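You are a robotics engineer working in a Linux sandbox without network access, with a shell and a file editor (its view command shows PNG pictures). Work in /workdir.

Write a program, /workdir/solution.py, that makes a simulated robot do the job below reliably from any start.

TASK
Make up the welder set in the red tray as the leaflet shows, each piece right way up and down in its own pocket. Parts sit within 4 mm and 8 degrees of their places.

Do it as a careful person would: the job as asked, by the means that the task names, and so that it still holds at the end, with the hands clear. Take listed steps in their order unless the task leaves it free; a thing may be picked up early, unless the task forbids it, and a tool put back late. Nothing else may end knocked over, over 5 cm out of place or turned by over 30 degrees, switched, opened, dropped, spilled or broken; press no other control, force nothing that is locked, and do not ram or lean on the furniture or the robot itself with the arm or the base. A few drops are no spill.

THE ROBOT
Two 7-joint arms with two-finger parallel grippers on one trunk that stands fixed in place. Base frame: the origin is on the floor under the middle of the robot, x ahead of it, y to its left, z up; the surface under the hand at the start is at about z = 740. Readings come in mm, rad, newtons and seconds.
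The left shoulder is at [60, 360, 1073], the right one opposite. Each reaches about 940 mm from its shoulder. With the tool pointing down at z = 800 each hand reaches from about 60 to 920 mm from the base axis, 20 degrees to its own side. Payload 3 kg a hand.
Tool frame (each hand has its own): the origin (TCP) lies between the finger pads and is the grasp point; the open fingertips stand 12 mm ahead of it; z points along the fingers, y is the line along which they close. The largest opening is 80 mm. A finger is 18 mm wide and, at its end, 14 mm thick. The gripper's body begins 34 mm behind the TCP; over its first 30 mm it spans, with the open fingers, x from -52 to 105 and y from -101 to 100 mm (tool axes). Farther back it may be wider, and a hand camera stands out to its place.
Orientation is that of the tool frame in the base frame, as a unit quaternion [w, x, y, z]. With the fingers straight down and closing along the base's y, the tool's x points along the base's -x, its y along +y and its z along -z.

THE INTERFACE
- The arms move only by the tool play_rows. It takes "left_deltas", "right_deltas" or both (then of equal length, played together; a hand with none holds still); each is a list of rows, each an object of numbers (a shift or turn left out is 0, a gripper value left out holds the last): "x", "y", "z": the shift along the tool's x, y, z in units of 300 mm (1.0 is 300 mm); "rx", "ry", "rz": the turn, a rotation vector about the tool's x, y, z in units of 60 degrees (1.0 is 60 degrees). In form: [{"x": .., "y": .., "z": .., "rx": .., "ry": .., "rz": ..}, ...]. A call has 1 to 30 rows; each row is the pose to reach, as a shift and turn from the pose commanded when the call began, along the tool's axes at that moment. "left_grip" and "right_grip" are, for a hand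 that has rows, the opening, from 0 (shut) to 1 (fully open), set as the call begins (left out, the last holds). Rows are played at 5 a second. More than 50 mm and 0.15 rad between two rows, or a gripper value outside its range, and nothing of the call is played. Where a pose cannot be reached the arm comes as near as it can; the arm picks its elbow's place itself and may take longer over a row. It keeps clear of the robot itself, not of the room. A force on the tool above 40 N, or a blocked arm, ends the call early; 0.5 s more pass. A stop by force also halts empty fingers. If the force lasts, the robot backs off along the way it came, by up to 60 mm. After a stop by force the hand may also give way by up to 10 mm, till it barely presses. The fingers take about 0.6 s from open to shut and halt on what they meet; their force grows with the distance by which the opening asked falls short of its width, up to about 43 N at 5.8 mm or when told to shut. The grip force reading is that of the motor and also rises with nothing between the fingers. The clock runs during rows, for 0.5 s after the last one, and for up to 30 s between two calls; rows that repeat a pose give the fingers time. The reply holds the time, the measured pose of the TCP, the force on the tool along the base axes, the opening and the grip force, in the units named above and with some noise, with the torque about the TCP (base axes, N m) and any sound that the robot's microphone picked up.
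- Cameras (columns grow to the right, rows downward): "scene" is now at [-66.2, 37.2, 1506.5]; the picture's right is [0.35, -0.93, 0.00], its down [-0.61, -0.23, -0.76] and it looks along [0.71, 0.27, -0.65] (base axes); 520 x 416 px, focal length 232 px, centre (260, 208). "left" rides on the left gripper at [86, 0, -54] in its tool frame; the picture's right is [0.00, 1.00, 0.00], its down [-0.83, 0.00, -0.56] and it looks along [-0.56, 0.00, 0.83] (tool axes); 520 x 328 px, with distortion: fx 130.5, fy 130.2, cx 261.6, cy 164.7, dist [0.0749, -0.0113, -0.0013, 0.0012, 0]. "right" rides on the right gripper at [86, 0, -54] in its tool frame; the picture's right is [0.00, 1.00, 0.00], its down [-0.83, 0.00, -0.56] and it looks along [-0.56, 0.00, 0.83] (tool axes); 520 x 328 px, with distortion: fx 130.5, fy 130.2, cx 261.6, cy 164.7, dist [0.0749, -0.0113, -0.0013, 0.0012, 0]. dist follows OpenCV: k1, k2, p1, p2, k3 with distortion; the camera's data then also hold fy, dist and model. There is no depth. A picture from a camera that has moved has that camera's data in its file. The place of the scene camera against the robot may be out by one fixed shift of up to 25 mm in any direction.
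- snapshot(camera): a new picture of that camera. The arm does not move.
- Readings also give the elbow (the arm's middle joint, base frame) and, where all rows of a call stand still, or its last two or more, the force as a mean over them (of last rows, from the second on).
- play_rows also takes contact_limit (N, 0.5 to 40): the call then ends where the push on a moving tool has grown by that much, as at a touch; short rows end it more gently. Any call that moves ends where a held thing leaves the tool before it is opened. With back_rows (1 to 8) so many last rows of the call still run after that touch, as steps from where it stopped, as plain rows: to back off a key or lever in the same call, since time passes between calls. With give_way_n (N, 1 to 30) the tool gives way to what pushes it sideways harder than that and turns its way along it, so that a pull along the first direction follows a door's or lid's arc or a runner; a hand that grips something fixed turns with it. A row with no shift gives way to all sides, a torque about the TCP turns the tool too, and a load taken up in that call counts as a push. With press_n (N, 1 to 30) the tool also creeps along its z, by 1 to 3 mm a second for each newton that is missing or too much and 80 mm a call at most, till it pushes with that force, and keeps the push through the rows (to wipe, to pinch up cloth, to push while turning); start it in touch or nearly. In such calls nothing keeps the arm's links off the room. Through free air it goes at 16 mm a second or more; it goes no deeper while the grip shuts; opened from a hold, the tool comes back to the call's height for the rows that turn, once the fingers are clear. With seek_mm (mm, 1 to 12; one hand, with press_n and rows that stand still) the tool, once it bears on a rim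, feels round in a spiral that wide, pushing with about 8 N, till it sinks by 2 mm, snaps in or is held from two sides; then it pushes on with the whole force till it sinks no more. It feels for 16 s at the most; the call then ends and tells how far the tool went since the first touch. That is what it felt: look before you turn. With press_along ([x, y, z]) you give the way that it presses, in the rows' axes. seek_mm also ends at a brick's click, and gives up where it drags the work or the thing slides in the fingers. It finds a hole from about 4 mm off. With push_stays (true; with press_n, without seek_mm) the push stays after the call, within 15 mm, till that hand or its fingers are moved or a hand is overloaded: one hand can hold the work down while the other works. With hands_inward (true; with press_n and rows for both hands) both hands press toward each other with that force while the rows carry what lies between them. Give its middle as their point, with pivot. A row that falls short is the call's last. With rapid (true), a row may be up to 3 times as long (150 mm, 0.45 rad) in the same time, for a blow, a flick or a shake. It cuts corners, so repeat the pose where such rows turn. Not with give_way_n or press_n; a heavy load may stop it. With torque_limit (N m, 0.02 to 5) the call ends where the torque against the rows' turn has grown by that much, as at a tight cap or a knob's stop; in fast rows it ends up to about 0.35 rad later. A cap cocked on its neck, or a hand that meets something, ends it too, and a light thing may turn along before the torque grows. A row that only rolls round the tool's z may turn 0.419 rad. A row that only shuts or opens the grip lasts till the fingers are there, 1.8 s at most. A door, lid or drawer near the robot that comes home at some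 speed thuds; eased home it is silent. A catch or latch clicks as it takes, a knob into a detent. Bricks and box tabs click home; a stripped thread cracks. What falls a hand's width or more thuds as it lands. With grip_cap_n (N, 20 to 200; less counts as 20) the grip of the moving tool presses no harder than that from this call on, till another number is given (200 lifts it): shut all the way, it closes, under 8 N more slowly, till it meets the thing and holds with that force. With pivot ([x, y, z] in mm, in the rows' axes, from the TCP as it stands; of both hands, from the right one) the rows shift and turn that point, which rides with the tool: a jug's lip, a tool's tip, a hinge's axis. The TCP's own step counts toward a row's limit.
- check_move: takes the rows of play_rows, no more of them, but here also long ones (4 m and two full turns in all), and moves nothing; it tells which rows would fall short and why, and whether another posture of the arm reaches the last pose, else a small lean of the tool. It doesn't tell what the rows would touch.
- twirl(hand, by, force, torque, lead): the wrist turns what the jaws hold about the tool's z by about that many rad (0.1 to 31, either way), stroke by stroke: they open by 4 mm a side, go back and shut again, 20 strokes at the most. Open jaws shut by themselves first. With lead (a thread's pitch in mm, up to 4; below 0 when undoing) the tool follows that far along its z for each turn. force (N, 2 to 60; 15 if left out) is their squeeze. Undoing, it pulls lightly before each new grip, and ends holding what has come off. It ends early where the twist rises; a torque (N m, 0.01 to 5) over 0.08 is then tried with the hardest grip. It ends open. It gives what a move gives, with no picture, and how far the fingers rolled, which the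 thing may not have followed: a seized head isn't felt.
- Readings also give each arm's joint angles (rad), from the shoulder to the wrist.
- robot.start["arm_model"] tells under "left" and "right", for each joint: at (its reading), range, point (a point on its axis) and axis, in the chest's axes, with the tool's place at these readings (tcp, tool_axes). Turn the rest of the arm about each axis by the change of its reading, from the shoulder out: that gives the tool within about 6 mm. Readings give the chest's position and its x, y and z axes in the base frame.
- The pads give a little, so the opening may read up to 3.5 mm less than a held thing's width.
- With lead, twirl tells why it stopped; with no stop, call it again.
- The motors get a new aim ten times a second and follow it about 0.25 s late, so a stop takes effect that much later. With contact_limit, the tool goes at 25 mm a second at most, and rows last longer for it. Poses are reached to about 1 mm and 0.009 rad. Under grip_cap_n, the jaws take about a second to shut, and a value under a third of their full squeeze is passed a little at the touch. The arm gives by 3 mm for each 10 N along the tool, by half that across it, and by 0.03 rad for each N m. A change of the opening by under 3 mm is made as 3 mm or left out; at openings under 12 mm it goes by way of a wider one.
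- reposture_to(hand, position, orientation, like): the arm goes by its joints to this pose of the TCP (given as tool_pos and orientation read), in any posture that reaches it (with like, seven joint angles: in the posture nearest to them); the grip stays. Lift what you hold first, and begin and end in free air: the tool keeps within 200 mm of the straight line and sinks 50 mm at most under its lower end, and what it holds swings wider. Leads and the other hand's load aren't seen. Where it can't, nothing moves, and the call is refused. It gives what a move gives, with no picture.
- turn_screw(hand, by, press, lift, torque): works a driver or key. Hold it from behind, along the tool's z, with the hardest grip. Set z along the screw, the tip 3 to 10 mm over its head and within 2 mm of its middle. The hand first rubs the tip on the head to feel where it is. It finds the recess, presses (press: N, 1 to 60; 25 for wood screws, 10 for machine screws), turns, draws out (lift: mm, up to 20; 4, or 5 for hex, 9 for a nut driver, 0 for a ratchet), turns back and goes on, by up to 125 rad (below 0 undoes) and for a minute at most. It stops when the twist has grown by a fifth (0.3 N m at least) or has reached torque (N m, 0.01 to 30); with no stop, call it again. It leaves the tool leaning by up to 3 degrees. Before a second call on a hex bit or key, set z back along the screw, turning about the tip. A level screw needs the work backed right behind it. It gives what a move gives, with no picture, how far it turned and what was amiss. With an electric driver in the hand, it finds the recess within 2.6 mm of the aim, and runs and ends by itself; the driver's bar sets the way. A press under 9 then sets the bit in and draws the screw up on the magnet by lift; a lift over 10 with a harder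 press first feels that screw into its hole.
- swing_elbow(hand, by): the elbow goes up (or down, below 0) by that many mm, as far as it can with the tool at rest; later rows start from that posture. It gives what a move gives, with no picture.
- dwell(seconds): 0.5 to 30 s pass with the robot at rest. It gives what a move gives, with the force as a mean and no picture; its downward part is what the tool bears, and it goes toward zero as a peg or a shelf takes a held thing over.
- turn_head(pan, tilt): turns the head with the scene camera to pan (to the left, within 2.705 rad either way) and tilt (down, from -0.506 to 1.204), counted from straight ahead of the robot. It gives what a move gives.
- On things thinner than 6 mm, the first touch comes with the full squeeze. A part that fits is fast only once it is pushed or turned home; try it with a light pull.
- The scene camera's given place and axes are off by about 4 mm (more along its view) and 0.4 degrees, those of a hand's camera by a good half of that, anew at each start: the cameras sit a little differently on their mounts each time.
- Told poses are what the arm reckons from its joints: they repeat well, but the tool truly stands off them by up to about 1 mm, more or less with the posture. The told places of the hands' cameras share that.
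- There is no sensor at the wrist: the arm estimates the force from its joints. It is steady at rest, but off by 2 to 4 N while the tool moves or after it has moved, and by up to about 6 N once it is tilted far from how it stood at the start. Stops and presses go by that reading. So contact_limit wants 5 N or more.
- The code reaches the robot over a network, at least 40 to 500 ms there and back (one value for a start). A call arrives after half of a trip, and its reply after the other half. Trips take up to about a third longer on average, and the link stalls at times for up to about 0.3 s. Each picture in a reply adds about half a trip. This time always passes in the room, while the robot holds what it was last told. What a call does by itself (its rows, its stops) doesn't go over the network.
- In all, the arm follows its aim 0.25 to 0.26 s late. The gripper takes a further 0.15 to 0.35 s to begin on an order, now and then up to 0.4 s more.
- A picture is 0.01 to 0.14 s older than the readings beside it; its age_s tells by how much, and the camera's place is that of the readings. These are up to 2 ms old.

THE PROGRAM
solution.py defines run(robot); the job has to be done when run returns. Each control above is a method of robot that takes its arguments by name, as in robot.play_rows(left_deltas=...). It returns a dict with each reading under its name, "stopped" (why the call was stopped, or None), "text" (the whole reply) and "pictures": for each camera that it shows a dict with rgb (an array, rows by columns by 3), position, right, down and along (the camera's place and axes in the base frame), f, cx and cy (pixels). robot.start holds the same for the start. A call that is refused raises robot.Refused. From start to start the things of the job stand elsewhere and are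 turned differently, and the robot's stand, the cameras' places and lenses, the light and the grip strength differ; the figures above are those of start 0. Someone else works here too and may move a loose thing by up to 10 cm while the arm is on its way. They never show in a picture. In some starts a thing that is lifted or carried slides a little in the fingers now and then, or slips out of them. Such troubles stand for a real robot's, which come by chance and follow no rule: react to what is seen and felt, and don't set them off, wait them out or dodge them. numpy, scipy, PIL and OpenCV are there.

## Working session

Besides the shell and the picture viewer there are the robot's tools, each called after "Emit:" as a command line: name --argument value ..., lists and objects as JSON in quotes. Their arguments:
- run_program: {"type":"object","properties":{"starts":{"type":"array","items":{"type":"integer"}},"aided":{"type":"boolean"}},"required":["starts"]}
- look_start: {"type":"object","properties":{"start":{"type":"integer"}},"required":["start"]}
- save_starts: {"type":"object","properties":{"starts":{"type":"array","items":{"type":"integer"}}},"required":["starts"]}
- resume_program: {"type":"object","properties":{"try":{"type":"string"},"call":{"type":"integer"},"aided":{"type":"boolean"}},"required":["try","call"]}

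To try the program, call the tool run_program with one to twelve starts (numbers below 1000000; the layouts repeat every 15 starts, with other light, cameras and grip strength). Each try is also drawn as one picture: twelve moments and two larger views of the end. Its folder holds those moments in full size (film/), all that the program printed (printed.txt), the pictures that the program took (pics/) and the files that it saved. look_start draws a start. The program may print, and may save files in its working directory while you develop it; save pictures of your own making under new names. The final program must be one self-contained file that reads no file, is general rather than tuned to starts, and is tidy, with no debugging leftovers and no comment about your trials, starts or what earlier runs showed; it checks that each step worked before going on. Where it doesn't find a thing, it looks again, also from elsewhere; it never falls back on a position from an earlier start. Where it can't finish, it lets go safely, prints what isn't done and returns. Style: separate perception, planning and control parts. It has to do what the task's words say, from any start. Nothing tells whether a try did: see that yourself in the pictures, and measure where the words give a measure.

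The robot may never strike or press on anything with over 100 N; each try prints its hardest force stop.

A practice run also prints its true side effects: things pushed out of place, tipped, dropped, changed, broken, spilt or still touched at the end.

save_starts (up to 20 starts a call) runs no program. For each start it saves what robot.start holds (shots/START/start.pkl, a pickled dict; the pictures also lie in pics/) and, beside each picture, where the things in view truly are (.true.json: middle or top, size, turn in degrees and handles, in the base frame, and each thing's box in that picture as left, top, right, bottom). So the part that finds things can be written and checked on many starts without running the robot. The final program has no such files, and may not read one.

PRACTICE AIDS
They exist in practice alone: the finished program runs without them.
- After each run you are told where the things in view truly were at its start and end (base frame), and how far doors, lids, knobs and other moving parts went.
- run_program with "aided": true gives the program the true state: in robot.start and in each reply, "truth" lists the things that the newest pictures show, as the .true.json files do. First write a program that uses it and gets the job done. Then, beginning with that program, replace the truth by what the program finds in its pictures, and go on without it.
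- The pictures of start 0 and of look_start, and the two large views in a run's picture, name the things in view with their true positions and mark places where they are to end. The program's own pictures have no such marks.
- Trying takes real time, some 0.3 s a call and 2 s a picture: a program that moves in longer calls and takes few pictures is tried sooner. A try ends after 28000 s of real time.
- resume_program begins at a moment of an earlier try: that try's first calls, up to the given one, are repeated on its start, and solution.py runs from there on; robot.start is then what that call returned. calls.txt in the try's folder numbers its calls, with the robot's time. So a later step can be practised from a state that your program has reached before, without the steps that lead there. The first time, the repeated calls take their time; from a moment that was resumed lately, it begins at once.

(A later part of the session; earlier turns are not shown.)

```bash
cd /workdir; cat src/00_geometry.py src/10_set.py
```

```text
"""Makes up the welder set in its moulded tray, in the leaflet's order.

The left arm does the work, guided by its hand camera; the right arm stands aside.
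Lengths are in mm, angles in rad, and poses are 4 x 4 matrices in the base frame.

Parts of this file: geometry, the set, perception, planning, control, the job.
"""

from contextlib import suppress
from dataclasses import dataclass
from functools import cached_property, lru_cache
from itertools import product

import cv2
import numpy as np
from scipy import ndimage
from scipy.optimize import linear_sum_assignment
from scipy.spatial import ConvexHull
from scipy.spatial.transform import Rotation

# ======================================================================================
# Geometry
# ======================================================================================

DEG = np.pi / 180
TABLE_Z = 740.0
SHOULDER = np.array([60.0, 360.0, 1073.0])


def shift(x=0.0, y=0.0, z=0.0):
    pose = np.eye(4)
    pose[:3, 3] = x, y, z
    return pose


def turn(x=0.0, y=0.0, z=0.0):
    """The turn by a rotation vector."""
    pose = np.eye(4)
    pose[:3, :3] = cv2.Rodrigues(np.array([x, y, z], float))[0]
    return pose


def step(twist):
    """The pose given by three shifts and a rotation vector."""
    return shift(*twist[:3]) @ turn(*twist[3:])


def posed(axes, positions):
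    poses = np.tile(np.eye(4), positions.shape[:-1] + (1, 1))
    poses[..., :3, :3], poses[..., :3, 3] = axes, positions
    return poses


def twist_of(pose):
    return np.r_[pose[:3, 3], Rotation.from_matrix(pose[:3, :3]).as_rotvec()]


def inverse(pose):
    return np.linalg.inv(pose)


def apply(pose, points):
    return np.asarray(points, float) @ pose[:3, :3].T + pose[:3, 3]


def on_table(x, y, yaw=0.0):
    return shift(x, y, TABLE_Z) @ turn(z=yaw)


def yaw_of(pose):
    return np.arctan2(pose[1, 0], pose[0, 0])


def tilt_of(pose):
    return np.arccos(np.clip(pose[2, 2], -1, 1))


def wrap(angle):
    return (angle + np.pi) % (2 * np.pi) - np.pi


def distance(a, b):
    return np.linalg.norm(a[:3, 3] - b[:3, 3])


def angle_between(a, b):
    return np.linalg.norm(twist_of(inverse(a) @ b)[3:])


def circle(radius, z, x=0.0, y=0.0, corners=32):
    angles = (np.arange(corners) + 0.5) * 2 * np.pi / corners
    return np.c_[x + radius * np.cos(angles), y + radius * np.sin(angles), np.full(corners, z)]


def lathe(*profile):
    """The corners of a convex turned body from its (radius, z) pairs."""
    return np.vstack([circle(radius, z) for radius, z in profile])


def box(xs, ys, zs):
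    return np.array(list(product(xs, ys, zs)), float)


def pierce(body, origins, directions):
    """How far along each ray it enters a convex body; infinite where it passes by."""
    planes = np.unique(ConvexHull(body).equations.round(6), axis=0)
    rates = directions @ planes[:, :3].T
    rates = np.where(abs(rates) < 1e-9, 1e-9, rates)
    crossings = -(origins @ planes[:, :3].T + planes[:, 3]) / rates
    entry = np.where(rates < 0, crossings, -np.inf).max(axis=1)
    return np.where(entry <= np.where(rates > 0, crossings, np.inf).min(axis=1), entry, np.inf)


# ======================================================================================
# The set: shapes of the tray, the pieces and the leaflet, and what goes where
# ======================================================================================

# Mixes of the white-balanced red, green and blue; the greatest rises on leaving the colour.
CONTRAST = {
    "dark": [(1.0, 0.0, 0.0), (2.0, -1.3, 0.0)],
    "hole": [(0.0, 1.0, 0.0)],
    "red": [(-1.0, 1.0, 0.0)],
    "green": [(1.0, -1.0, 0.0)],
    "blue": [(1.0, 0.0, -1.0)],
    "yellow": [(0.0, -1.0, 1.0)],
    "light": [(0.0, 0.0, -1.0)],
    "paper": [(1.5, 0.0, -1.5)],
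}


@dataclass(eq=False)
class Outline:
    """Convex bodies of one colour whose common silhouette shows as an edge.

    A mark is flat, faces along `facing` and shows from that side only.
    """
    colour: str
    bodies: list
    facing: tuple = None


@dataclass(eq=False)
class Shape:
    """A rigid thing, its origin under its middle. The first outline is the main one."""
    outlines: list
    others: tuple = ()              # bodies that are not looked for
    period: float = 2 * np.pi       # the turn after which it looks the same; 0 if it is round

    @property
    def bodies(self):
        solid = [outline for outline in self.outlines if outline.facing is None]
        return [body for outline in solid for body in outline.bodies] + list(self.others)

    def bodies_at(self, pose):
        return [apply(pose, body) for body in self.bodies]


@dataclass(eq=False)
class Piece:
    name: str
    kind: str
    shape: Shape
    pocket: tuple       # its middle, in the tray's frame
    depth: float        # of the pocket
    width: float        # between the fingers, which close along its x
    grip: tuple         # the point between the pads
    bite: float         # how far the fingertips reach beyond that point
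    top: float          # height of the faces that the pads hold
    leeway: float = 0   # how far along its y the grip may be moved
    ledge: float = 0    # height of a wider part that the fingertips have to stay above

    @property
    def colour(self):
        return self.shape.outlines[0].colour

    @property
    def is_round(self):
        return not self.shape.period

    @property
    def is_slender(self):
        """Such a piece would swing between the pads if one end were pressed on a rim."""
        return self.leeway > 0

    @cached_property
    def sole(self):
        return self.corners[self.corners[:, 2] < 3, :2]

    @cached_property
    def corners(self):
        return np.vstack(self.shape.bodies)

    @cached_property
    def middle(self):
        return np.array([0, 0, self.shape.outlines[0].bodies[-1][:, 2].max() / 2])

    @cached_property
    def radius(self):
        return np.hypot(*self.corners.T[:2]).max()


UP, DOWN = (0.0, 0.0, 1.0), (0.0, 0.0, -1.0)
BOLT_HOLE = Outline("hole", [circle(4, 0)], DOWN)
TRAY_TOP = 24.0
DIE_SIZES = {20: (-134, 28), 25: (-80, 30), 32: (-18, 33), 40: (52, 36)}


def socket_die(size):
    x, height = DIE_SIZES[size]
    radius = size / 2 + 6
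    cup = lathe((radius - 0.4, 0), (radius, height - 1), (radius - 1, height))
    bore = Outline("hole", [circle(size / 2 + 1, height)], UP)
    shape = Shape([Outline("dark", [cup]), bore, BOLT_HOLE], period=0)
    return Piece(f"{size} mm socket die", "die", shape, (x, -27), 12, 2 * radius, (0, 0, 23), 8,
                 height)


def spigot_die(size):
    x, height = DIE_SIZES[size]
    radius, height = size / 2, height + 2
    flange = lathe((radius + 3, 0), (radius + 3, 8))
    plug = lathe((radius, 8), (radius - 0.4, height - 1), (radius - 1.2, height))
    bore = Outline("hole", [circle(6.7, height)], UP)
    shape = Shape([Outline("dark", [flange, plug]), bore, BOLT_HOLE], period=0)
    return Piece(f"{size} mm spigot die", "die", shape, (x, -87), 10, size, (0, 0, 22), 8, height,
                 ledge=11.5)


def tape_measure():
    case = lathe((24.7, 0), (26, 2), (26, 20), (25.3, 22))
    shape = Shape([Outline("blue", [case]), Outline("light", [circle(10.3, 22)], UP)], period=0)
    return Piece("tape measure", "tape", shape, (-108, 28), 10, 52, (0, 0, 18), 7, 21)


def wax_marker():
    section = circle(8 / np.cos(np.pi / 8), 0, corners=8)

    def length(*profile):
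        return np.array([(x * scale, y, z * scale + 8) for x, z, _ in section
                         for y, scale in profile])

    ends = [length((end * 9.3, 1), (end * 47.3, 1), (end * 49, 0.8)) for end in (-1, 1)]
    shape = Shape([Outline("yellow", ends)], (length((-8, 0.9), (8, 0.9)),), np.pi)
    return Piece("wax marker", "marker", shape, (149, -62), 7, 16, (0, 0, 10), 3.5, 11.3, 30)


def welder_stand():
    horns = [np.array([(side * x, end * y, z) for y in (45.5, 48)
                       for x, z in ((5.6, 22), (19.7, 22), (19.6, 38), (14.2, 38))])
             for side, end in product((-1, 1), repeat=2)]
    trough = box((-19.8, 19.8), (-48, 48), (0, 22.4))
    shape = Shape([Outline("dark", [trough] + horns)], period=np.pi)
    return Piece("welder stand", "stand", shape, (112, -62), 14, 40, (0, 0, 22), 5.5, 22, 28)


def pipe_welder():
    housing = np.array([(x, y, z) for z in (0.3, 42)
                        for x, y in ((-52.6, -45.7), (-5.5, -46.6), (-5.5, 51.9), (-52.6, 49.5))])
    foot = box((-55.7, -46.5), (-51.9, 0.4), (0.3, 42))
    handle = np.array([(x, y + 24.8, z + 21)
                       for radius, x in ((17.3, -6), (17.3, 108), (13.8, 116.4), (7.8, 120.4))
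                       for y, z, _ in circle(radius, 0, corners=16)])
    blade = np.array([(x, 24.6 + side * y, z) for z in (12, 30) for side in (-1, 1)
                      for x, y in ((-144.6, 10), (-142.6, 14.6), (-138, 16.5), (-73, 18.4))])
    screws = [circle(3.7, 42, x, y, 12) for x, y in ((-26, 46.1), (-40.2, -39.9), (-11.2, -40.8))]
    bores = [circle(4, 30, x, 24.6, 12) for x in (-128.8, -102.9)]
    dial = circle(11.6, 43.1, -25.7, -3.6)
    knob = box((-29.5, -22), (-14, 7), (43, 56))
    collar = box((-73, -52), (3, 46), (3, 39))
    grille = box((-61, -55), (-50, 0), (0, 39))
    cord = box((8, 135), (-47, -12), (0, 25))
    lead = box((121, 144.5), (-30, 29), (10, 26))
    shape = Shape([Outline("green", [housing, foot, handle]), Outline("light", [blade]),
                   Outline("hole", screws + bores + [dial], UP)],
                  (knob, collar, grille, cord, lead))
    return Piece("pipe welder", "welder", shape, (0.7, 59.1), 16, 58.5, (-34, -13, 37.5), 8, 42)


PIECES = ([socket_die(size) for size in DIE_SIZES] + [spigot_die(size) for size in DIE_SIZES]
          + [tape_measure(), wax_marker(), welder_stand(), pipe_welder()])


def pockets():
    """The outline and depth of each pocket; the welder's is made of several."""
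    wells = [(circle(np.hypot(*piece.shape.bodies[0].T[:2]).max() + 0.8, TRAY_TOP, *piece.pocket),
              piece.depth) for piece in PIECES if piece.kind in ("die", "tape")]
    return wells + [(box(xs, ys, (TRAY_TOP,)), depth) for xs, ys, depth in (
        ((91.2, 132.8), (-110.7, -13.3), 14), ((139.9, 158.1), (-111.9, -12.1), 7),
        ((-145.0, -60.0), (64.4, 103.6), 16), ((-74.5, -2.9), (57.7, 112.0), 16),
        ((-66.5, -2.9), (6.2, 70.0), 16), ((-10.0, 146.4), (10.6, 103.2), 16))]


POCKETS = pockets()
TRAY = Shape([Outline("red", [np.vstack([circle(6, z, x, y, 12) for x, y, z in
                                         product((-159, 159), (-119, 119), (0, TRAY_TOP))])]),
              Outline("dark", [rim for rim, _ in POCKETS], UP)])
LEAFLET = Shape([Outline("paper", [np.array([(x, y, z) for x in (-210, 210)
                                             for y, z in ((-96, 0), (57, 265), (96, 0))])])])


def seat(piece, tray):
    """The pose of a piece that is down in its pocket."""
    return tray @ shift(*piece.pocket, TRAY_TOP - piece.depth)


def perches(piece):
    """Poses, from its seat, in which a piece may have caught on its pocket's rim."""
    slopes = {way: piece.depth / np.ptp(piece.sole @ way)
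              for way in ((1, 0), (-1, 0), (0, 1), (0, -1))}
    return [shift(z=piece.depth)] + [
        shift(2 * x, 2 * y, piece.depth / 2) @ turn(y * slope, -x * slope)
        for (x, y), slope in slopes.items() if slope < 0.4]


def resting(piece, roll):
    """The pose of a piece that is rolled about its y and touches the level z = 0."""
    way = turn(y=roll)
    return shift(*-apply(way, piece.middle)[:2], -apply(way, piece.corners)[:, 2].min()) @ way


def stands_flat(pose):
    return tilt_of(pose) < 1e-4


def levelled(piece, pose, table):
    """The pose without its tilt if the piece is nearly level, and on a face that it is near."""
    if piece.kind == "marker":
        pose = spun(piece, pose, pose[:3, 1])
    elif piece.is_round:
        pose = spun(piece, pose, np.cross(UP, pose[:3, 2]))
    if abs(pose[2, 2]) < np.cos(max(2.5 / piece.radius, 2 * DEG)):
        return pose
    rest = resting(piece, 0 if pose[2, 2] > 0 else np.pi)
    x, y, z = apply(pose, piece.middle) - apply(rest, piece.middle)
    z = table if z < table + 4 else table + TRAY_TOP if abs(z - table - TRAY_TOP) < 3.5 else z
    return shift(x, y, z) @ turn(z=yaw_of(pose @ inverse(rest))) @ rest


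def spun(piece, pose, axis):
    """The pose, turned about the piece's own axis of symmetry so that its y is along `axis`."""
    if np.linalg.norm(axis) < 1e-6:
        return pose
    y = axis / np.linalg.norm(axis)
    z = pose[:3, 2] if piece.is_round else UP - y * y[2]
    z = z / np.linalg.norm(z)
    return posed(np.c_[np.cross(y, z), y, z], apply(pose, piece.middle)) @ shift(*-piece.middle)
```

```bash
cd /workdir; cat src/30_plan.py
```

```text
# ======================================================================================
# Planning, 1: what the arm reaches and what the hand clears
# ======================================================================================

HUB = np.array([500.0, 360.0])          # the middle of easy reach
FINGERS_DOWN = np.diag([-1.0, 1.0, -1.0])
EASY_HEADING = -50 * DEG                # middle of the wrist's range, from straight outward
FULL_OPENING = 80.0
FINGERTIP = 12.0
RELEASE_GAP = 4.5


def easy_heading(positions):
    outward = positions[..., :2] - SHOULDER[:2]
    return np.arctan2(outward[..., 1], outward[..., 0]) + EASY_HEADING


def stances_of(poses):
    """Tool poses as x, y, z, heading, roll and lean; a lean above 0 raises the camera."""
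    turns = Rotation.from_matrix(poses[..., :3, :3] @ FINGERS_DOWN)
    quaternions = turns.as_quat()
    easy = easy_heading(poses[..., :3, 3])
    headings = easy + wrap(2 * np.arctan2(quaternions[..., 2], quaternions[..., 3]) - easy)
    tilts = (Rotation.from_rotvec(-headings[..., None] * UP) * turns).as_rotvec()
    return np.concatenate([poses[..., :3, 3], headings[..., None], tilts[..., :2]], axis=-1)


def poses_of(stances):
    stances = np.asarray(stances, float)
    tilts = Rotation.from_rotvec(stances[..., [4, 5, 5]] * (1, 1, 0))
    turns = Rotation.from_rotvec(stances[..., 3:4] * UP) * tilts
    return posed(turns.as_matrix() @ FINGERS_DOWN, stances[..., :3])


OUT_OF_BOUNDS = 1000.0


def ramp(values, easy, limit):
    """A cost that rises from 0 to 4 between two values, and is out of bounds beyond."""
    share = (values - easy) / (limit - easy)
    return np.where(share > 1, OUT_OF_BOUNDS * share, 4 * np.maximum(share, 0) ** 2)


def strain(poses):
    """The cost of tool poses to the arm: its stretch, its fold and the twist of its wrist."""
    stances, axes = stances_of(poses), poses[:, :3, 2]
    flange = poses[:, :3, 3] - 207 * axes - SHOULDER
    outward = flange - axes * np.sum(flange * axes, axis=1, keepdims=True)
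    wrist = flange - 88 * outward / np.linalg.norm(outward, axis=1, keepdims=True)
    span = np.linalg.norm(wrist, axis=1)
    return (ramp(span, 680, 712) + ramp(span, 270, 228)
            + ramp(abs(stances[:, 3] - easy_heading(stances)), 100 * DEG, 146 * DEG)
            + ramp(wrist[:, 2] + SHOULDER[2] - TABLE_Z, 130, 85))


def awkwardness(poses):
    """The cost of holding the hand at a slant, more so with the camera underneath."""
    rolls, leans = stances_of(poses)[:, 4:].T
    return np.hypot(rolls, leans) / (7 * DEG) + np.maximum(-leans, 0) / (12 * DEG)


def shell(xs, ys, zs, spacing):
    """Points on the faces of a box."""
    axes = [np.linspace(*ends, int(np.ceil(abs(ends[1] - ends[0]) / spacing)) + 1)
            for ends in (xs, ys, zs)]
    points = box(*axes)
    return points[np.any((points == points.min(axis=0)) | (points == points.max(axis=0)), axis=1)]


@lru_cache(maxsize=64)
def hand_points(opening):
    """Points all over the fingers, and a little outside the rest of the hand."""
    finger = np.vstack([shell((-9.5, 9.5), (0, thickness), (z, z), 9.6) for z, thickness in
                        ((FINGERTIP, 14), (4, 14), (-4, 14), (-12, 20), (-21, 26))])
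    finger += (0, opening / 2, 0)
    wrist = [circle(54, z, corners=18) for z in (-130, -165, -200, -235)]
    return np.vstack([finger, finger * (1, -1, 1), *wrist,
                      shell((-25, 25), (-105, 105), (-31, -31), 13),
                      shell((-36, 36), (-112, 106), (-70, -112), 21),
                      shell((-57, -30), (-21, 21), (-40, -85), 16),
                      shell((40, 112), (-17, 17), (-45, -90), 18),
                      shell((-76, -40), (40, 76), (-110, -170), 20)]).astype(np.float32)


@lru_cache(maxsize=None)
def load_points(piece):
    """Points of a piece that may touch something when it is carried or set down."""
    half = int(piece.radius / CELL) + 2
    cells = np.argwhere(footprint(piece.shape.bodies, -half * CELL, (2 * half + 1,) * 2))
    sole = (cells[np.all(cells % 3 == 0, axis=1)] - half) * CELL
    return np.vstack([np.pad(sole, ((0, 0), (0, 1))), piece.corners[::3] if len(piece.corners) > 90
                      else piece.corners])


class Obstacles(Relief):
    """The heights that the hand has to stay above, with a narrow, a fair and a wide berth."""

    BERTHS = (2.5, 5.5, 9.5)
    COSTS = np.array([6.0, 2.0, 0.0])[:, None]
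    HEADROOM = 2.5

    def __init__(self, world, but=None):
        super().__init__(world, but)
        clutter = np.kron(world.clutter, np.ones((2, 2))) + world.table
        heights = np.float32(np.maximum(self.heights, clutter))
        self.fields = np.array([cv2.dilate(heights, self.disc(berth)) for berth in self.BERTHS])

    def lifts(self, poses, points):
        """For each berth, how far each pose has to rise for the points that ride on it to clear."""
        lifts = []
        for batch in np.array_split(np.float32(poses), len(poses) // 500 + 1):
            placed = np.float32(points) @ batch[:, :3, :3].swapaxes(1, 2) + batch[:, None, :3, 3]
            i, j = np.moveaxis(self.cells(placed), -1, 0)
            lifts.append(np.max(self.fields[:, i, j] - placed[..., 2], axis=-1))
        return np.hstack(lifts) + self.HEADROOM


DETOURS = [np.r_[x, y, 0, 0, 0, 0] for x, y in (
    (0, 0), (-60, 0), (-130, 0), (-220, 0), (-50, 50), (-50, -50), (-110, 110), (-110, -110))]


def plan_route(obstacles, start, goal, points, clearance, least):
    """Stances from one tool pose to another: straight up, across, and straight down.

    The points that ride on the tool cross at the height `least` or above.
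    """
    first, last = stances_of(np.array([start, goal]))
    least -= min((points @ pose[2, :3]).min() for pose in (start, goal))
    routes = []
    for out, back in product(DETOURS, repeat=2):
        corners = np.array([first, first + out, last + back, last])
        path = np.vstack([np.linspace(a, b, int(max(abs(b - a) / (9, 9, 40, 0.06, 0.06, 0.06))) + 2)
                          for a, b in zip(corners, corners[1:])])
        levels = np.max(path[:, 2] + obstacles.lifts(poses_of(path), points), axis=1) + clearance
        detour = np.linalg.norm(out) + np.linalg.norm(back)
        for level, berth_cost in zip(levels.clip(least), obstacles.COSTS[:, 0]):
            floor = np.r_[-np.inf, -np.inf, level, -np.inf, -np.inf, -np.inf]
            effort = strain(poses_of(np.maximum(path[::3], floor))).max()
            cost = 2 * berth_cost + level / 10 + detour / 50 + effort / 20
            routes.append((cost, [*np.maximum(corners, floor), last]))
    return min(routes, key=lambda route: route[0])[1]


def plan_outlook(obstacles, spot, twist, height, points):
    """A tool pose for a picture of a spot, with the wrist turned so far from its middle."""
    stances = np.array([(*place, TABLE_Z + height + extra, easy_heading(place) + twist, 0, 0)
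                        for place in np.linspace(spot[:2], HUB, 20) for extra in (0, 25, 50)])
    poses = poses_of(stances)
    blocked = obstacles.lifts(poses, points)[-1] > -20
    offsets = np.linalg.norm(stances[:, :3] - stances[0, :3], axis=1)
    return poses[np.argmin(blocked * OUT_OF_BOUNDS + strain(poses) + offsets / 15)]


# ======================================================================================
# Planning, 2: how to take a piece, and how to put it down
# ======================================================================================

@dataclass
class Hold:
    """Two faces of a piece for the pads, which close along the x of a frame between them."""
    frame: np.ndarray       # in the piece's frame
    width: float
    is_round: bool          # if so, the pads may close along any line across the frame's z
    spare: float = 0.0      # how far the faces reach above the frame
    ledge: float = -np.inf  # the height, from the frame, that the fingertips have to stay above


@dataclass
class Grasp:
    tool: np.ndarray
    opening: float          # of the fingers on their way down
    width: float            # of what they shut on
    held: np.ndarray        # the piece's pose in the tool's frame once they have shut
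    cost: float


@dataclass
class Placing:
    goal: np.ndarray        # the piece's pose once it is down
    drop: float             # how far above that the fingers have to stop
    cost: float


def shortlist(ranking, count):
    """The first so many of a ranking, and as many spread over the rest."""
    return [*ranking[:count], *ranking[count::len(ranking) // count + 1]]


def holds(piece, pose):
    """The ways to hold a piece as it lies: by its sides, by its upturned foot, or top to sole."""
    x, y, z = piece.grip
    if pose[2, 2] > 0.9:
        return [Hold(shift(x, y, z), piece.width, piece.is_round, piece.top - z, piece.ledge - z)]
    if pose[2, 2] < -0.7:
        width = 2 * piece.radius if piece.is_round else piece.width
        return [Hold(shift(x, y, 5), width, piece.is_round, 5)]
    upper_side = shift(x + np.sign(pose[2, 0]) * (piece.width / 2 - 6), y, piece.top / 2)
    return [Hold(shift(x, y, z), piece.width, piece.is_round),
            Hold(upper_side @ turn(y=90 * DEG), piece.top, False, 6)]


def grasp_choices(piece, hold, rough):
    """Rows of swerve, spin, pitch, roll and offset.

    A rough grasp is not square to the piece: it gains reach, but only serves to move it.
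    """
    swerves = np.arange(-6, 7) * 7.5 if rough and not piece.is_round else (0,)
    spins = range(0, 360, 15) if hold.is_round else (90, 270)
    pitches = np.arange(-180, 180, 2.5 if rough and not hold.is_round else 5)
    rolls = np.arange(-4, 5) * 7.5 if rough else (0,)
    offsets = np.unique(piece.leeway * (np.arange(-3, 4) * 0.45 if rough else np.arange(-2, 3) / 2))
    choices = np.stack(np.meshgrid(swerves, spins, pitches, rolls, offsets), -1).reshape(-1, 5)
    return choices * (DEG, DEG, DEG, DEG, 1)


def grasp_poses(piece, pose, hold, choices):
    """For each choice the tool's pose, and the piece's once the fingers have squared it."""
    frame = pose @ hold.frame
    swerves = Rotation.from_rotvec(choices[:, :1] * UP).as_matrix()
    axes = swerves @ frame[:3, :3] @ Rotation.from_euler("ZYX", choices[:, 1:4]).as_matrix()
    axes = axes @ FINGERS_DOWN
    pivots = apply(frame, choices[:, 4:] * (0, 1, 0))
    squared = posed(swerves, pivots - np.einsum("nij,nj->ni", swerves, pivots)) @ pose
    if hold.is_round:
        spins = Rotation.from_rotvec(choices[:, 1:2] * UP).as_matrix()
        squared = squared @ posed(spins, 0 * pivots)
    return posed(axes, pivots + (piece.bite - FINGERTIP) * axes[:, :, 2]), squared


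def grasps_by(hold, world, piece, obstacles, others, rough):
    """The ways to take a piece by one hold; `others` are the obstacles without it."""
    choices = grasp_choices(piece, hold, rough)
    tools, squared = grasp_poses(piece, world.loose[piece], hold, choices)
    upward = tools[:, 2, :3]
    costs = (strain(tools) + awkwardness(tools) + OUT_OF_BOUNDS * (upward[:, 2] > -np.cos(56 * DEG))
             + abs(choices) @ (1 / (8 * DEG), 0, 0, 1 / (3 * DEG), 1 / 10))
    for failed in world.failed_grasps:
        costs += 4 * ((np.linalg.norm(tools[:, :3, 3] - failed[:3, 3], axis=1) < 15)
                      & (np.einsum("nij,ij->n", tools[:, :3, :3], failed[:3, :3]) > 2.8))
    ranking = np.int_(shortlist(np.argsort(costs)[:np.sum(costs < OUT_OF_BOUNDS)], 3000))
    bites = hold.spare - piece.bite * upward[:, 2] + abs(upward[:, :2]) @ (5.5, -hold.width / 2)
    tips = piece.bite * upward[:, 2] - 9.5 * abs(upward[:, 0])
    least_lifts = np.maximum(hold.ledge - tips, -6 if rough else 0)
    for swerve, (gap, gap_cost) in product(np.unique(choices[:, 0]), ((11, 0), (6.5, 1))):
        opening = round(hold.width / np.cos(swerve) + 19 * np.tan(abs(swerve)) + 2 * gap)
        chosen = ranking[choices[ranking, 0] == swerve]
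        if opening > FULL_OPENING + 1 or not len(chosen):
            continue
        opening = min(opening, FULL_OPENING)
        lifts = obstacles.lifts(tools[chosen], hand_points(opening)).clip(least_lifts[chosen])
        totals = (costs[chosen] + gap_cost + obstacles.COSTS + lifts.clip(0) / 4
                  + ramp(bites[chosen] - lifts, min(hold.spare + piece.bite, 14), 3))
        if swerve:
            totals += OUT_OF_BOUNDS * (others.lifts(squared[chosen], load_points(piece)) > 4)
        for column, (index, berth) in enumerate(zip(chosen, totals.argmin(axis=0))):
            if totals[berth, column] < OUT_OF_BOUNDS:
                tool = shift(z=lifts[berth, column]) @ tools[index]
                yield Grasp(tool, opening, hold.width, inverse(tool) @ squared[index],
                            totals[berth, column])


def plan_grasps(world, piece, obstacles, others, rough):
    """Ways to take a piece, cheapest first."""
    grasps = [grasp for hold in holds(piece, world.loose[piece])
              for grasp in grasps_by(hold, world, piece, obstacles, others, rough)]
    return shortlist(sorted(grasps, key=lambda grasp: grasp.cost), 400)


@dataclass
class Goals:
    """Poses in which a piece may be put down, and what each costs."""
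    poses: np.ndarray
    costs: np.ndarray
    most_drop: float


def pocket_goals(world, piece):
    yaws = np.arange(0, 2 * np.pi - 1e-6, piece.shape.period or 15 * DEG)
    poses = np.array([seat(piece, world.tray) @ turn(z=yaw) for yaw in yaws])
    return Goals(poses, np.zeros(len(poses)), piece.depth - 2.5)


def table_goals(world, piece, others, pose):
    """Sets of free places on the table near a pose: upright ones first, then other ways up.

    A piece that is let go short of its tipping point rights itself.
    """
    room = CELL * cv2.distanceTransform(np.uint8(others.fields[0, ::2, ::2] < world.table + 2),
                                        cv2.DIST_L2, 5)
    spots = GRID[::10, ::10].reshape(-1, 2)
    reach = np.linalg.norm(spots - SHOULDER[:2], axis=1)
    spots = spots[(abs(reach - 540) < 160) & (spots[:, 0] > world.front_edge + 80 + piece.radius)]
    costs = (np.linalg.norm(spots - pose[:2, 3], axis=1) / 80
             + np.maximum(min(piece.radius, 60) + 55 - room[cells_of(spots)], 0) / 8)
    yaws = np.array([turn(z=yaw) for yaw in np.arange(0, 360, 15) * DEG])
    places = posed(np.eye(3), np.c_[spots, np.full(len(spots), world.table)])[:, None] @ yaws
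    places, costs = places.reshape(-1, 4, 4), np.repeat(costs, len(yaws))
    order = np.argsort(costs, kind="stable")[:2400]
    tumbled = pose[2, 2] < 0.7
    balance = np.arctan2(piece.width / 2, piece.middle[2])
    for roll in (0, 90 * DEG, -90 * DEG) if tumbled else (0,):
        lifts = others.lifts(places[order] @ resting(piece, roll), load_points(piece))
        free = order[lifts[-1] < 4][:96]
        tipping = 90 * DEG - balance if roll else balance
        shares = np.linspace(-0.8, 0.8, 7) if tumbled else (0,)
        ways = [resting(piece, roll + share * tipping) for share in shares]
        yield Goals(np.concatenate([places[free] @ way for way in ways]),
                    np.concatenate([costs[free] + 16 * share ** 2 for share in shares]), 5.0)


def plan_placing(grasp, goals, others):
    """The cheapest way to put a grasped piece down at one of the goals, or None."""
    tools = goals.poses @ inverse(grasp.held)
    possible = np.flatnonzero(tools[:, 2, 2] < -np.cos(62 * DEG))
    if not len(possible):
        return None
    tools = tools[possible]
    drops = others.lifts(tools, hand_points(round(grasp.width + 2 * RELEASE_GAP)))
    costs = (goals.costs[possible] + strain(tools) + awkwardness(tools) / 2 + others.COSTS
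             + abs(stances_of(tools)[:, 3] - stances_of(grasp.tool)[3]) / (150 * DEG)
             + ramp(drops, -1, goals.most_drop))
    berth, index = np.unravel_index(costs.argmin(), costs.shape)
    if costs[berth, index] >= OUT_OF_BOUNDS:
        return None
    return Placing(goals.poses[possible[index]], drops[berth, index], costs[berth, index])


def plan_entry(piece, held, placing):
    """Poses of a piece, counted from its seat, that lead into its pocket.

    A slender one dips one end in, slides that up to the wall and is then levelled.
    """
    down = shift(z=max(placing.drop, 0))
    if not piece.is_slender:
        return [shift(z=piece.depth + 3), down]
    stations = ((-2.5, piece.depth + 7.5), (-2.5, piece.depth - 0.5), (2, piece.depth - 0.5))
    ways = [[shift(0, end * y, z) @ turn(x=-end * 5.5 * DEG) for y, z in stations]
            + [shift(y=2 * end) @ down] for end in (1, -1)]
    tools = np.array([placing.goal @ way[1] @ inverse(held) for way in ways])
    return ways[np.argmin(strain(tools) + awkwardness(tools) / 2 - tools[:, 2, 3] / 2)]


def cheapest_grasp(grasps, goals, others):
    """The best grasp from which one of the goals can be reached, with the cost of both."""
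    best = (np.inf, None)
    for grasp in grasps:
        if grasp.cost >= best[0]:
            break
        placing = plan_placing(grasp, goals, others)
        if placing and grasp.cost + placing.cost < best[0]:
            best = (grasp.cost + placing.cost, grasp)
    return best


def plan_taking(world, piece, obstacles):
    """A grasp, and whether it is for the pocket; if not, it brings the piece to a handier place."""
    pose, others = world.loose[piece], Obstacles(world, piece)
    cost, direct = np.inf, None
    if stands_flat(pose):
        grasps = plan_grasps(world, piece, obstacles, others, rough=False)
        cost, direct = cheapest_grasp(grasps, pocket_goals(world, piece), others)
    if cost > 13:
        grasps = plan_grasps(world, piece, obstacles, others, rough=True)
        for goals in table_goals(world, piece, others, pose):
            detour, grasp = cheapest_grasp(grasps, goals, others)
            if detour + 5 < cost:
                return grasp, False
    return direct, True
```

```bash
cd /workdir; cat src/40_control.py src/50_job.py
```

```text
# ======================================================================================
# Control: moving the arm and the gripper
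# ======================================================================================

class Setback(Exception):
    """A step did not work, but may when it is tried afresh."""


class Shortfall(Setback):
    """The arm did not get all the way to a pose."""


def measured_pose(reply, hand):
    w, x, y, z = reply[f"{hand}_orientation"]
    return posed(Rotation.from_quat([x, y, z, w]).as_matrix(), np.array(reply[f"{hand}_tool_pos"]))


def rows_between(start, poses):
    units = np.array([300, 300, 300, 60 * DEG, 60 * DEG, 60 * DEG])
    return [dict(zip(("x", "y", "z", "rx", "ry", "rz"),
                     (twist_of(inverse(start) @ pose) / units).tolist())) for pose in poses]


class Arm:
    """The left arm, with its gripper and camera."""

    READING_NOISE = np.diag([0.4, 0.4, 0.4, 0.005, 0.005, 0.005]) ** 2
    ROW_STEP = np.array([44.0, 0.13])       # mm and rad between rows at full pace

    def __init__(self, robot):
        self.robot, self.reply = robot, robot.start
        self.camera = Camera(inverse(self.pose) @ told_pose(robot.start["pictures"]["left"]))
        self.aim, self.doubt = self.pose, self.READING_NOISE
        self.hold = None                    # the opening at which the fingers hold something
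        self.bumped = False                 # whether it has lately met something in free air

    @property
    def pose(self):
        return measured_pose(self.reply, "left")

    @property
    def opening(self):
        return self.reply["left_opening"]

    def call(self, control, **arguments):
        try:
            return getattr(self.robot, control)(**arguments)
        except self.robot.Refused as refusal:
            raise Setback(f"a call was refused ({refusal})") from refusal

    def look(self):
        picture = self.call("snapshot", camera="left")["pictures"]["left"]
        return View(picture, self.camera, self.opening)

    def play(self, poses, opening=None, **options):
        """Plays a row for each pose; tells why the call was stopped, if it was."""
        if opening is not None:
            options["left_grip"] = min(opening / FULL_OPENING, 1.0)
        self.reply = self.call("play_rows", left_deltas=rows_between(self.aim, poses), **options)
        self.track(poses[-1])
        stopped = self.reply["stopped"]
        if self.hold is not None:
            if stopped:
                self.reply = self.call("dwell", seconds=0.5)
            if self.opening < 0.6 * self.hold:
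                self.grip(self.hold + 2 * RELEASE_GAP)
                raise Setback("it slipped out of the fingers")
        return stopped

    def track(self, target):
        """Filters the readings into the commanded pose, from which the next rows count."""
        carry = np.eye(6)
        carry[:3, 3:] = np.cross(target[:3, 3] - self.aim[:3, 3], np.eye(3))
        doubt = carry @ self.doubt @ carry.T + self.READING_NOISE / 100
        frame = shift(*target[:3, 3])
        miss = twist_of(inverse(frame) @ self.pose @ inverse(target) @ frame)
        if miss @ np.linalg.solve(doubt + self.READING_NOISE, miss) > 30:
            doubt = doubt + 10 * np.outer(miss, miss)
        gain = doubt @ np.linalg.inv(doubt + self.READING_NOISE)
        self.aim = frame @ step(gain @ miss) @ inverse(frame) @ target
        self.doubt = doubt - gain @ doubt

    def glide(self, stance, opening=None):
        """Moves smoothly through free air to a stance; a raised elbow helps a blocked arm."""
        if not self.reaches(stance, opening):
            self.raise_elbow(0)
            if not self.reaches(stance, opening):
                self.raise_elbow(0)
                raise Shortfall("the arm fell short")

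    def reaches(self, stance, opening):
        start = stances_of(self.aim)
        change = stance - start
        lengths = np.array([np.linalg.norm(change[:3]), abs(change[3]) + np.hypot(*change[4:])])
        rows = 1.5 * max(lengths / self.ROW_STEP) * (1 if self.hold is None else 1.3)
        calls = int(rows / 28) + 1
        shares = np.linspace(0, 1, int(rows / calls) + 3)[1:, None]
        for call in range(calls):
            poses = poses_of(start + change * (call + shares ** 2 * (3 - 2 * shares)) / calls)
            if stopped := self.play(poses, opening):
                self.bumped = True
                raise Setback(f"the arm was {stopped}")
            if distance(self.pose, poses[-1]) > 6 or angle_between(self.pose, poses[-1]) > 0.08:
                return False
        return True

    def move(self, pose, opening=None):
        self.glide(stances_of(pose), opening)

    def rise(self, by):
        self.move(shift(z=by) @ self.aim)

    def travel(self, route, opening=None):
        """Follows a route; the fingers move only once the hand is up at its first stance."""
        for index, stance in enumerate(route):
            change = stance - stances_of(self.aim)
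            if np.linalg.norm(change[:3]) > 1 or np.linalg.norm(change[3:]) > 0.01:
                self.glide(stance, opening if index else None)
                self.raise_elbow()
        if opening is not None and abs(self.opening - opening) > 2:
            self.grip(opening)

    def raise_elbow(self, leeway=110):
        """The elbow wanders sideways as the wrist turns, which costs reach and room."""
        outward = (self.aim[:3, 3] - 207 * self.aim[:3, 2] - SHOULDER) * (1, 1, 0)
        side = np.cross(outward / np.linalg.norm(outward), UP)
        if abs((self.reply["left_elbow"] - SHOULDER) @ side) > leeway:
            self.reply = self.call("swing_elbow", hand="left", by=300)
            self.aim, self.doubt = self.pose, self.READING_NOISE

    def feel(self, pose, limit, row=5.0):
        """Goes slowly to a pose and stops at a touch; tells how far above it the tool is."""
        start, end = stances_of(np.array([self.aim, pose]))
        rows = min(int(distance(self.aim, pose) / row) + 1, 30)
        self.play(poses_of(np.linspace(start, end, rows + 1)[1:]), contact_limit=limit)
        return self.pose[2, 3] - pose[2, 3]

    def ease_to(self, pose):
        """Feels its way to a pose, going on after one stop; tells whether it got down there."""
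        return any(self.feel(pose, 6, 2.5) < 2.5 for _ in range(2))

    def seek(self):
        """Feels round for a hole with what the fingers hold, and presses it in."""
        self.play([self.aim] * 3, press_n=7, seek_mm=4, press_along=(-self.aim[2, :3]).tolist())

    def grip(self, opening):
        self.hold = None
        self.play([self.aim], opening)

    def park_right_arm(self):
        start = measured_pose(self.reply, "right")
        goal = posed(FINGERS_DOWN, np.array([350.0, -450.0, 1100.0]))
        twist = twist_of(inverse(start) @ goal)
        poses = [start @ step(twist * share) for share in np.linspace(0, 1, 26)[1:]]
        self.reply = self.call("play_rows", right_deltas=rows_between(start, poses))


# ======================================================================================
# The job
# ======================================================================================

ROUNDS = 3
ATTEMPTS = 16

# Stances of the tool, high above everything, that show the table from all sides.
SURVEY = np.array([(470, 782, 1030, 40, 0, 18), (515, 380, 1010, 0, 0, 10),
                   (470, 18, 1030, -40, 0, 18), (695, 84, 1070, -200, 0, 15),
                   (645, 400, 1060, -180, 0, 10), (660, 725, 1070, -150, 0, 15),
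                   (440, 400, 1010, -170, 0, 0)]) * (1, 1, 1, DEG, DEG, DEG)
SEARCH_SPOTS = np.array(list(product((380, 590, 780), (0, 220, 440, 660, 860), (TABLE_Z,))))
NUDGES = ((0, 0), (0, 0), (1.3, 0.9), (-1.3, -0.9))


@dataclass
class Load:
    piece: Piece
    grasp: Grasp
    view: View              # shows it held like that
    nudges: list            # the tries at its pocket that are left; then it goes on the table

    def pose_at(self, tool):
        return tool @ self.grasp.held

    def tool_for(self, pose):
        return pose @ inverse(self.grasp.held)

    def bodies_at(self, tool):
        return self.piece.shape.bodies_at(self.pose_at(tool))


class Job:
    def __init__(self, robot):
        self.arm, self.world, self.load = Arm(robot), World(), None

    # ---- getting about

    def riders(self, opening=FULL_OPENING):
        """Points all over the hand and what it holds."""
        if self.load:
            load = apply(self.load.grasp.held, load_points(self.load.piece))
            return np.vstack([hand_points(round(self.arm.opening)), load])
        return np.vstack([hand_points(round(self.arm.opening)), hand_points(opening)])

    def route_to(self, pose, obstacles, opening=FULL_OPENING):
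        """A load is carried low, and the empty hand goes above anything that may be moved."""
        clearance, least = (13, 44) if self.load else (20, 72)
        return plan_route(obstacles, self.arm.aim, pose, self.riders(opening), clearance,
                          self.world.table + least + 50 * self.arm.bumped)

    def go(self, pose, obstacles, opening=FULL_OPENING):
        self.arm.travel(self.route_to(pose, obstacles, opening), None if self.load else opening)

    def carry(self, pose):
        """Carries the load to above a pose of the tool."""
        self.arm.travel(self.route_to(pose, Obstacles(self.world))[:-1])

    # ---- looking

    def look_around(self, spot, height=130, aside=0):
        """Three pictures of a spot from different sides; `aside` brings the camera over it."""
        arm, obstacles = self.arm, Obstacles(self.world)
        middle = easy_heading(spot)
        side = 1 if stances_of(arm.aim)[3] > easy_heading(arm.aim[:3, 3]) else -1
        views = []
        for twist in np.array([115, 0, -115]) * DEG * side:
            place = apply(shift(*spot) @ turn(z=middle + twist), (-aside, 0, 0))
            with suppress(Shortfall):
                self.go(plan_outlook(obstacles, place, twist, height, self.riders()), obstacles)
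            views.append(arm.look())
        return views

    def survey(self):
        """Finds the tray, the leaflet and the pieces, and learns how the camera sits."""
        arm, world = self.arm, self.world
        arm.park_right_arm()
        arm.rise(max(1040 - arm.aim[2, 3], 0))
        views = []
        for nearer in (0, 35):
            for stance in SURVEY:
                arm.travel([stance - (nearer, 0, nearer / 2, 0, 0, 0)], FULL_OPENING)
                views.append(arm.look())
            arm.camera.table_colour = table_colour(views)
            tray = find_tray(views, TABLE_Z, 0.2)
            if tray is not None:
                break
        else:
            raise Setback("the tray is nowhere to be seen")
        world.tray = calibrate(arm.camera, views, tray)
        world.leaflet = find_leaflet(views, world.tray)
        map_clutter(world, views)
        views += self.look_around(world.tray[:3, 3], 110)
        world.tray = calibrate(arm.camera, views, world.tray)
        find_pieces(world, views)
        map_clutter(world, views)
        world.lost = {piece: world.tray[:3, 3] for piece in PIECES if piece not in world.loose}

    def look_for_strays(self, spot):
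        """Looks for the lost pieces round a spot; tells whether that turned one up."""
        world, views = self.world, self.look_around(spot)
        notice_changes(world, views)
        for piece in world.lost if follow_tray(world, views) else ():
            if is_seated(world, views, piece):
                world.tick_off(piece)
                return True
        piece, fit = likeliest_stray(world, views, spot)
        if fit.score > 0.15 and not (fit.score > 0.6 and stands_flat(fit.pose)):
            spot = apply(fit.pose, piece.middle)
            views += self.look_around(spot, max(spot[2] - TABLE_Z + 70, 110), 40)
            piece, fit = likeliest_stray(world, views, spot)
        if fit.score < 0.4:
            return False
        if stands_flat(fit.pose) and distance(fit.pose, seat(piece, world.tray)) < 3:
            world.tick_off(piece)
        else:
            world.enter(piece, fit.pose)
        return True

    def search(self, piece):
        """Looks for a lost piece where it was last, then ever further from there."""
        world, last = self.world, self.world.lost[piece]
        for spot in [last] + sorted(SEARCH_SPOTS, key=lambda spot: np.linalg.norm(spot - last)):
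            for _ in PIECES:
                if piece not in world.lost:
                    return
                if not self.look_for_strays(spot):
                    break
        del world.lost[piece]
        print(f"The {piece.name} is nowhere to be seen.")

    def check_piece(self, piece):
        """Takes a close look at a piece from above; tells how it has moved."""
        world, view = self.world, self.arm.look()
        pose = world.loose[piece]
        if stands_flat(pose):
            best, fit = identify(world, view, piece)
            if fit.score < 0.4:
                world.lose(piece, pose[:3, 3])
            elif best is not piece:
                world.loose[piece], world.loose[best] = world.loose[best], fit.pose
                raise Setback(f"the {best.name} was mistaken for it")
            else:
                world.loose[piece] = fit.pose
        elif colour_share([view], piece, pose, world.bodies(piece)) < 0.3:
            world.lose(piece, pose[:3, 3])
        notice_changes(world, [view])
        if world.lost:
            raise Setback("something has been moved")
        return world.loose[piece] @ inverse(pose)

    def check_load(self):
        """Takes a look at the load and the tray; tells whether the tray was to be seen."""
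        load, view = self.load, self.arm.look()
        slide = slide_between(load.view, view, load.piece, load.grasp.held)
        if slide is not None:
            load.grasp.held, load.view = slide @ load.grasp.held, view
            raise Setback("it has slid in the fingers")
        notice_changes(self.world, [view])
        return follow_tray(self.world, [view], load.bodies_at(view.tool))

    # ---- taking

    def take(self, piece):
        arm, world = self.arm, self.world
        obstacles = Obstacles(world)
        grasp, for_pocket = plan_taking(world, piece, obstacles)
        if grasp is None:
            world.lose(piece, world.loose[piece][:3, 3])
            raise Setback("there is no way to take it")
        top = apply(world.loose[piece], piece.corners)[:, 2].max()
        above = shift(z=top + 20 + FINGERTIP - grasp.tool[2, 3])
        world.failed_grasps.append(grasp.tool)
        self.go(above @ grasp.tool, obstacles, grasp.opening)
        tool = self.check_piece(piece) @ grasp.tool
        if distance(tool, grasp.tool) > 5 or angle_between(tool, grasp.tool) > 8 * DEG:
            raise Setback("it is not quite where it was")
        arm.move(above @ tool)
        if arm.feel(tool, 8) > 3:
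            world.lose(piece, tool[:3, 3])
            raise Setback("the fingers met something on the way down")
        arm.grip(0)
        if abs(arm.opening - grasp.width) > 0.45 * grasp.width:
            arm.grip(grasp.opening)
            world.lose(piece, tool[:3, 3])
            raise Setback("the fingers did not shut on it")
        arm.hold, self.load = arm.opening, Load(piece, grasp, arm.look(), [])
        world.failed_grasps.pop()
        del world.loose[piece]
        if for_pocket and abs(arm.opening + 1 - grasp.width) < 3:
            held = held_pose(self.load.view, piece, tool @ grasp.held, world.bodies())
            if held is not None:
                grasp.held, self.load.nudges = held, list(NUDGES)

    # ---- putting down

    def put_down(self):
        """Puts the load into its pocket if it is held well for that, else on the table."""
        world, load = self.world, self.load
        obstacles = Obstacles(world)
        if load.nudges:
            if placing := plan_placing(load.grasp, pocket_goals(world, load.piece), obstacles):
                return self.insert(placing)
        for goals in table_goals(world, load.piece, obstacles, load.pose_at(self.arm.aim)):
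            if placing := plan_placing(load.grasp, goals, obstacles):
                return self.set_down(placing)
        self.put_down_here()

    def put_down_here(self):
        self.arm.feel(shift(z=self.world.table - self.arm.aim[2, 3]) @ self.arm.aim, 6)
        self.let_go()

    def let_go(self):
        """Opens and rises; from a piece that is still to right itself the fingers draw back."""
        arm, piece, pose = self.arm, self.load.piece, self.load.pose_at(self.arm.pose)
        self.load = None
        self.world.lose(piece, pose[:3, 3])
        arm.grip(arm.opening + 1 + 2 * RELEASE_GAP)
        if tilt_of(pose) > 20 * DEG:
            arm.move(arm.aim @ shift(z=-20))
        arm.rise(max(apply(pose, piece.corners)[:, 2].max() + 20 + FINGERTIP - arm.aim[2, 3], 5))

    def set_down(self, placing):
        """Stands the load on the table."""
        arm, world, piece = self.arm, self.world, self.load.piece
        tool = self.load.tool_for(placing.goal)
        self.carry(tool)
        self.check_load()
        if arm.feel(shift(z=-8) @ tool, 7, 4.0) > 8 + 13:
            world.block(self.load.bodies_at(tool), 45)
            raise Setback("something is in the way on the table")
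        self.let_go()
        pose = levelled(piece, placing.goal, world.table)
        if stands_flat(pose):
            fit = refit(arm.look(), piece, pose, world.bodies())
            if fit.score > 0.6:
                world.enter(piece, fit.pose)

    def push_in(self, poses):
        """Takes the tool through poses that lead into a pocket; tells whether the load got in."""
        arm = self.arm
        arm.move(poses[0])
        if all(arm.ease_to(shift(*(arm.aim - last)[:2, 3]) @ pose)
               for last, pose in zip(poses, poses[1:])):
            return True
        if self.load.piece.is_slender:
            return False
        self.check_load()
        arm.seek()
        return arm.pose[2, 3] < poses[-1][2, 3] + 2.5

    def insert(self, placing):
        """Puts the load into its pocket; it counts as lost until it is seen to be seated."""
        arm, world, load, piece = self.arm, self.world, self.load, self.load.piece
        goal, above = inverse(world.tray) @ placing.goal, shift(z=piece.depth + 8)
        entry = plan_entry(piece, load.grasp.held, placing)

        def tool(offset):
            return load.tool_for(world.tray @ goal @ offset)

        aimed = tool(above)
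        self.carry(aimed)
        if not (seen := self.check_load()):
            follow_tray(world, self.look_around(world.tray[:3, 3]))
        if distance(tool(above), aimed) > 8 or angle_between(tool(above), aimed) > 3 * DEG:
            raise Setback("the tray has been moved")
        if not seen:
            self.carry(aimed)
        if arm.feel(tool(above), 8) > 3:
            load.nudges.clear()
        while load.nudges:
            nudge = shift(*load.nudges.pop(0))
            self.check_load()
            if self.push_in([tool(offset) @ nudge for offset in entry]):
                return self.release()
            arm.rise(tool(above)[2, 3] - arm.aim[2, 3])
        raise Setback("it does not go into its pocket")

    def release(self):
        """Lets the load go in its pocket, and looks whether it is right down.

        The marker would roll if it fell, so it goes on down till it or the fingertips touch.
        """
        world, piece = self.world, self.load.piece
        pose = seat(piece, world.tray)
        if piece.is_slender:
            self.check_load()
        if piece.kind == "marker":
            self.arm.ease_to(shift(z=-4) @ self.arm.aim)
        self.let_go()
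        views = self.look_around(pose[:3, 3], 110) if piece.is_slender else [self.arm.look()]
        follow_tray(world, views, piece.shape.bodies_at(pose))
        if is_seated(world, views, piece):
            world.tick_off(piece)

    # ---- the whole

    def advance(self, piece):
        """Finds what is lost, takes the piece unless it is held, and puts it down."""
        world = self.world
        while world.lost and not self.load:
            self.search(piece if piece in world.lost else next(iter(world.lost)))
        if piece in world.loose:
            self.take(piece)
        if self.load:
            self.put_down()

    def put_in(self, piece):
        """Works on a piece till it is seated, or gives up on it with the hand empty."""
        world, self.arm.bumped = self.world, False
        if piece not in world.loose and piece not in world.lost:
            world.lose(piece, world.tray[:3, 3])
        for attempt in range(2 * ATTEMPTS):
            wanted = piece in world.loose or piece in world.lost
            if not self.load and (attempt >= ATTEMPTS or not wanted):
                world.lost.pop(piece, None)
                return
            if attempt >= ATTEMPTS:
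                self.load.nudges.clear()
            try:
                self.advance(piece)
            except Setback as setback:
                print(f"{piece.name}: {setback}.")
                if self.load and self.arm.hold is None:
                    world.lose(piece, self.load.pose_at(self.arm.pose)[:3, 3])
                    self.load = None
        raise Setback(f"the {piece.name} cannot be put down")

    def inspect(self):
        """Looks the tray over, and takes what is not seated off the list of what is done."""
        world = self.world
        views = self.look_around(world.tray[:3, 3])
        follow_tray(world, views)
        for piece in [piece for piece in world.seated if not is_seated(world, views, piece)]:
            world.lose(piece, seat(piece, world.tray)[:3, 3])

    def do(self):
        self.survey()
        for _ in range(ROUNDS):
            for piece in PIECES:
                if piece not in self.world.seated:
                    self.put_in(piece)
            self.inspect()
            if len(self.world.seated) == len(PIECES):
                return

    def withdraw(self):
        """Sets down whatever is still held, and takes the hand up, clear of everything."""
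        if self.load:
            self.put_down_here()
        self.arm.rise(max(TABLE_Z + 230 - self.arm.aim[2, 3], 0))


def run(robot):
    job = Job(robot)
    for stage in (job.do, job.withdraw):
        try:
            stage()
        except Setback as setback:
            print(f"Stopped: {setback}.")
    missing = [piece.name for piece in PIECES if piece not in job.world.seated]
    print(f"Not done: {', '.join(missing)}." if missing else "The welder set is made up.")
```

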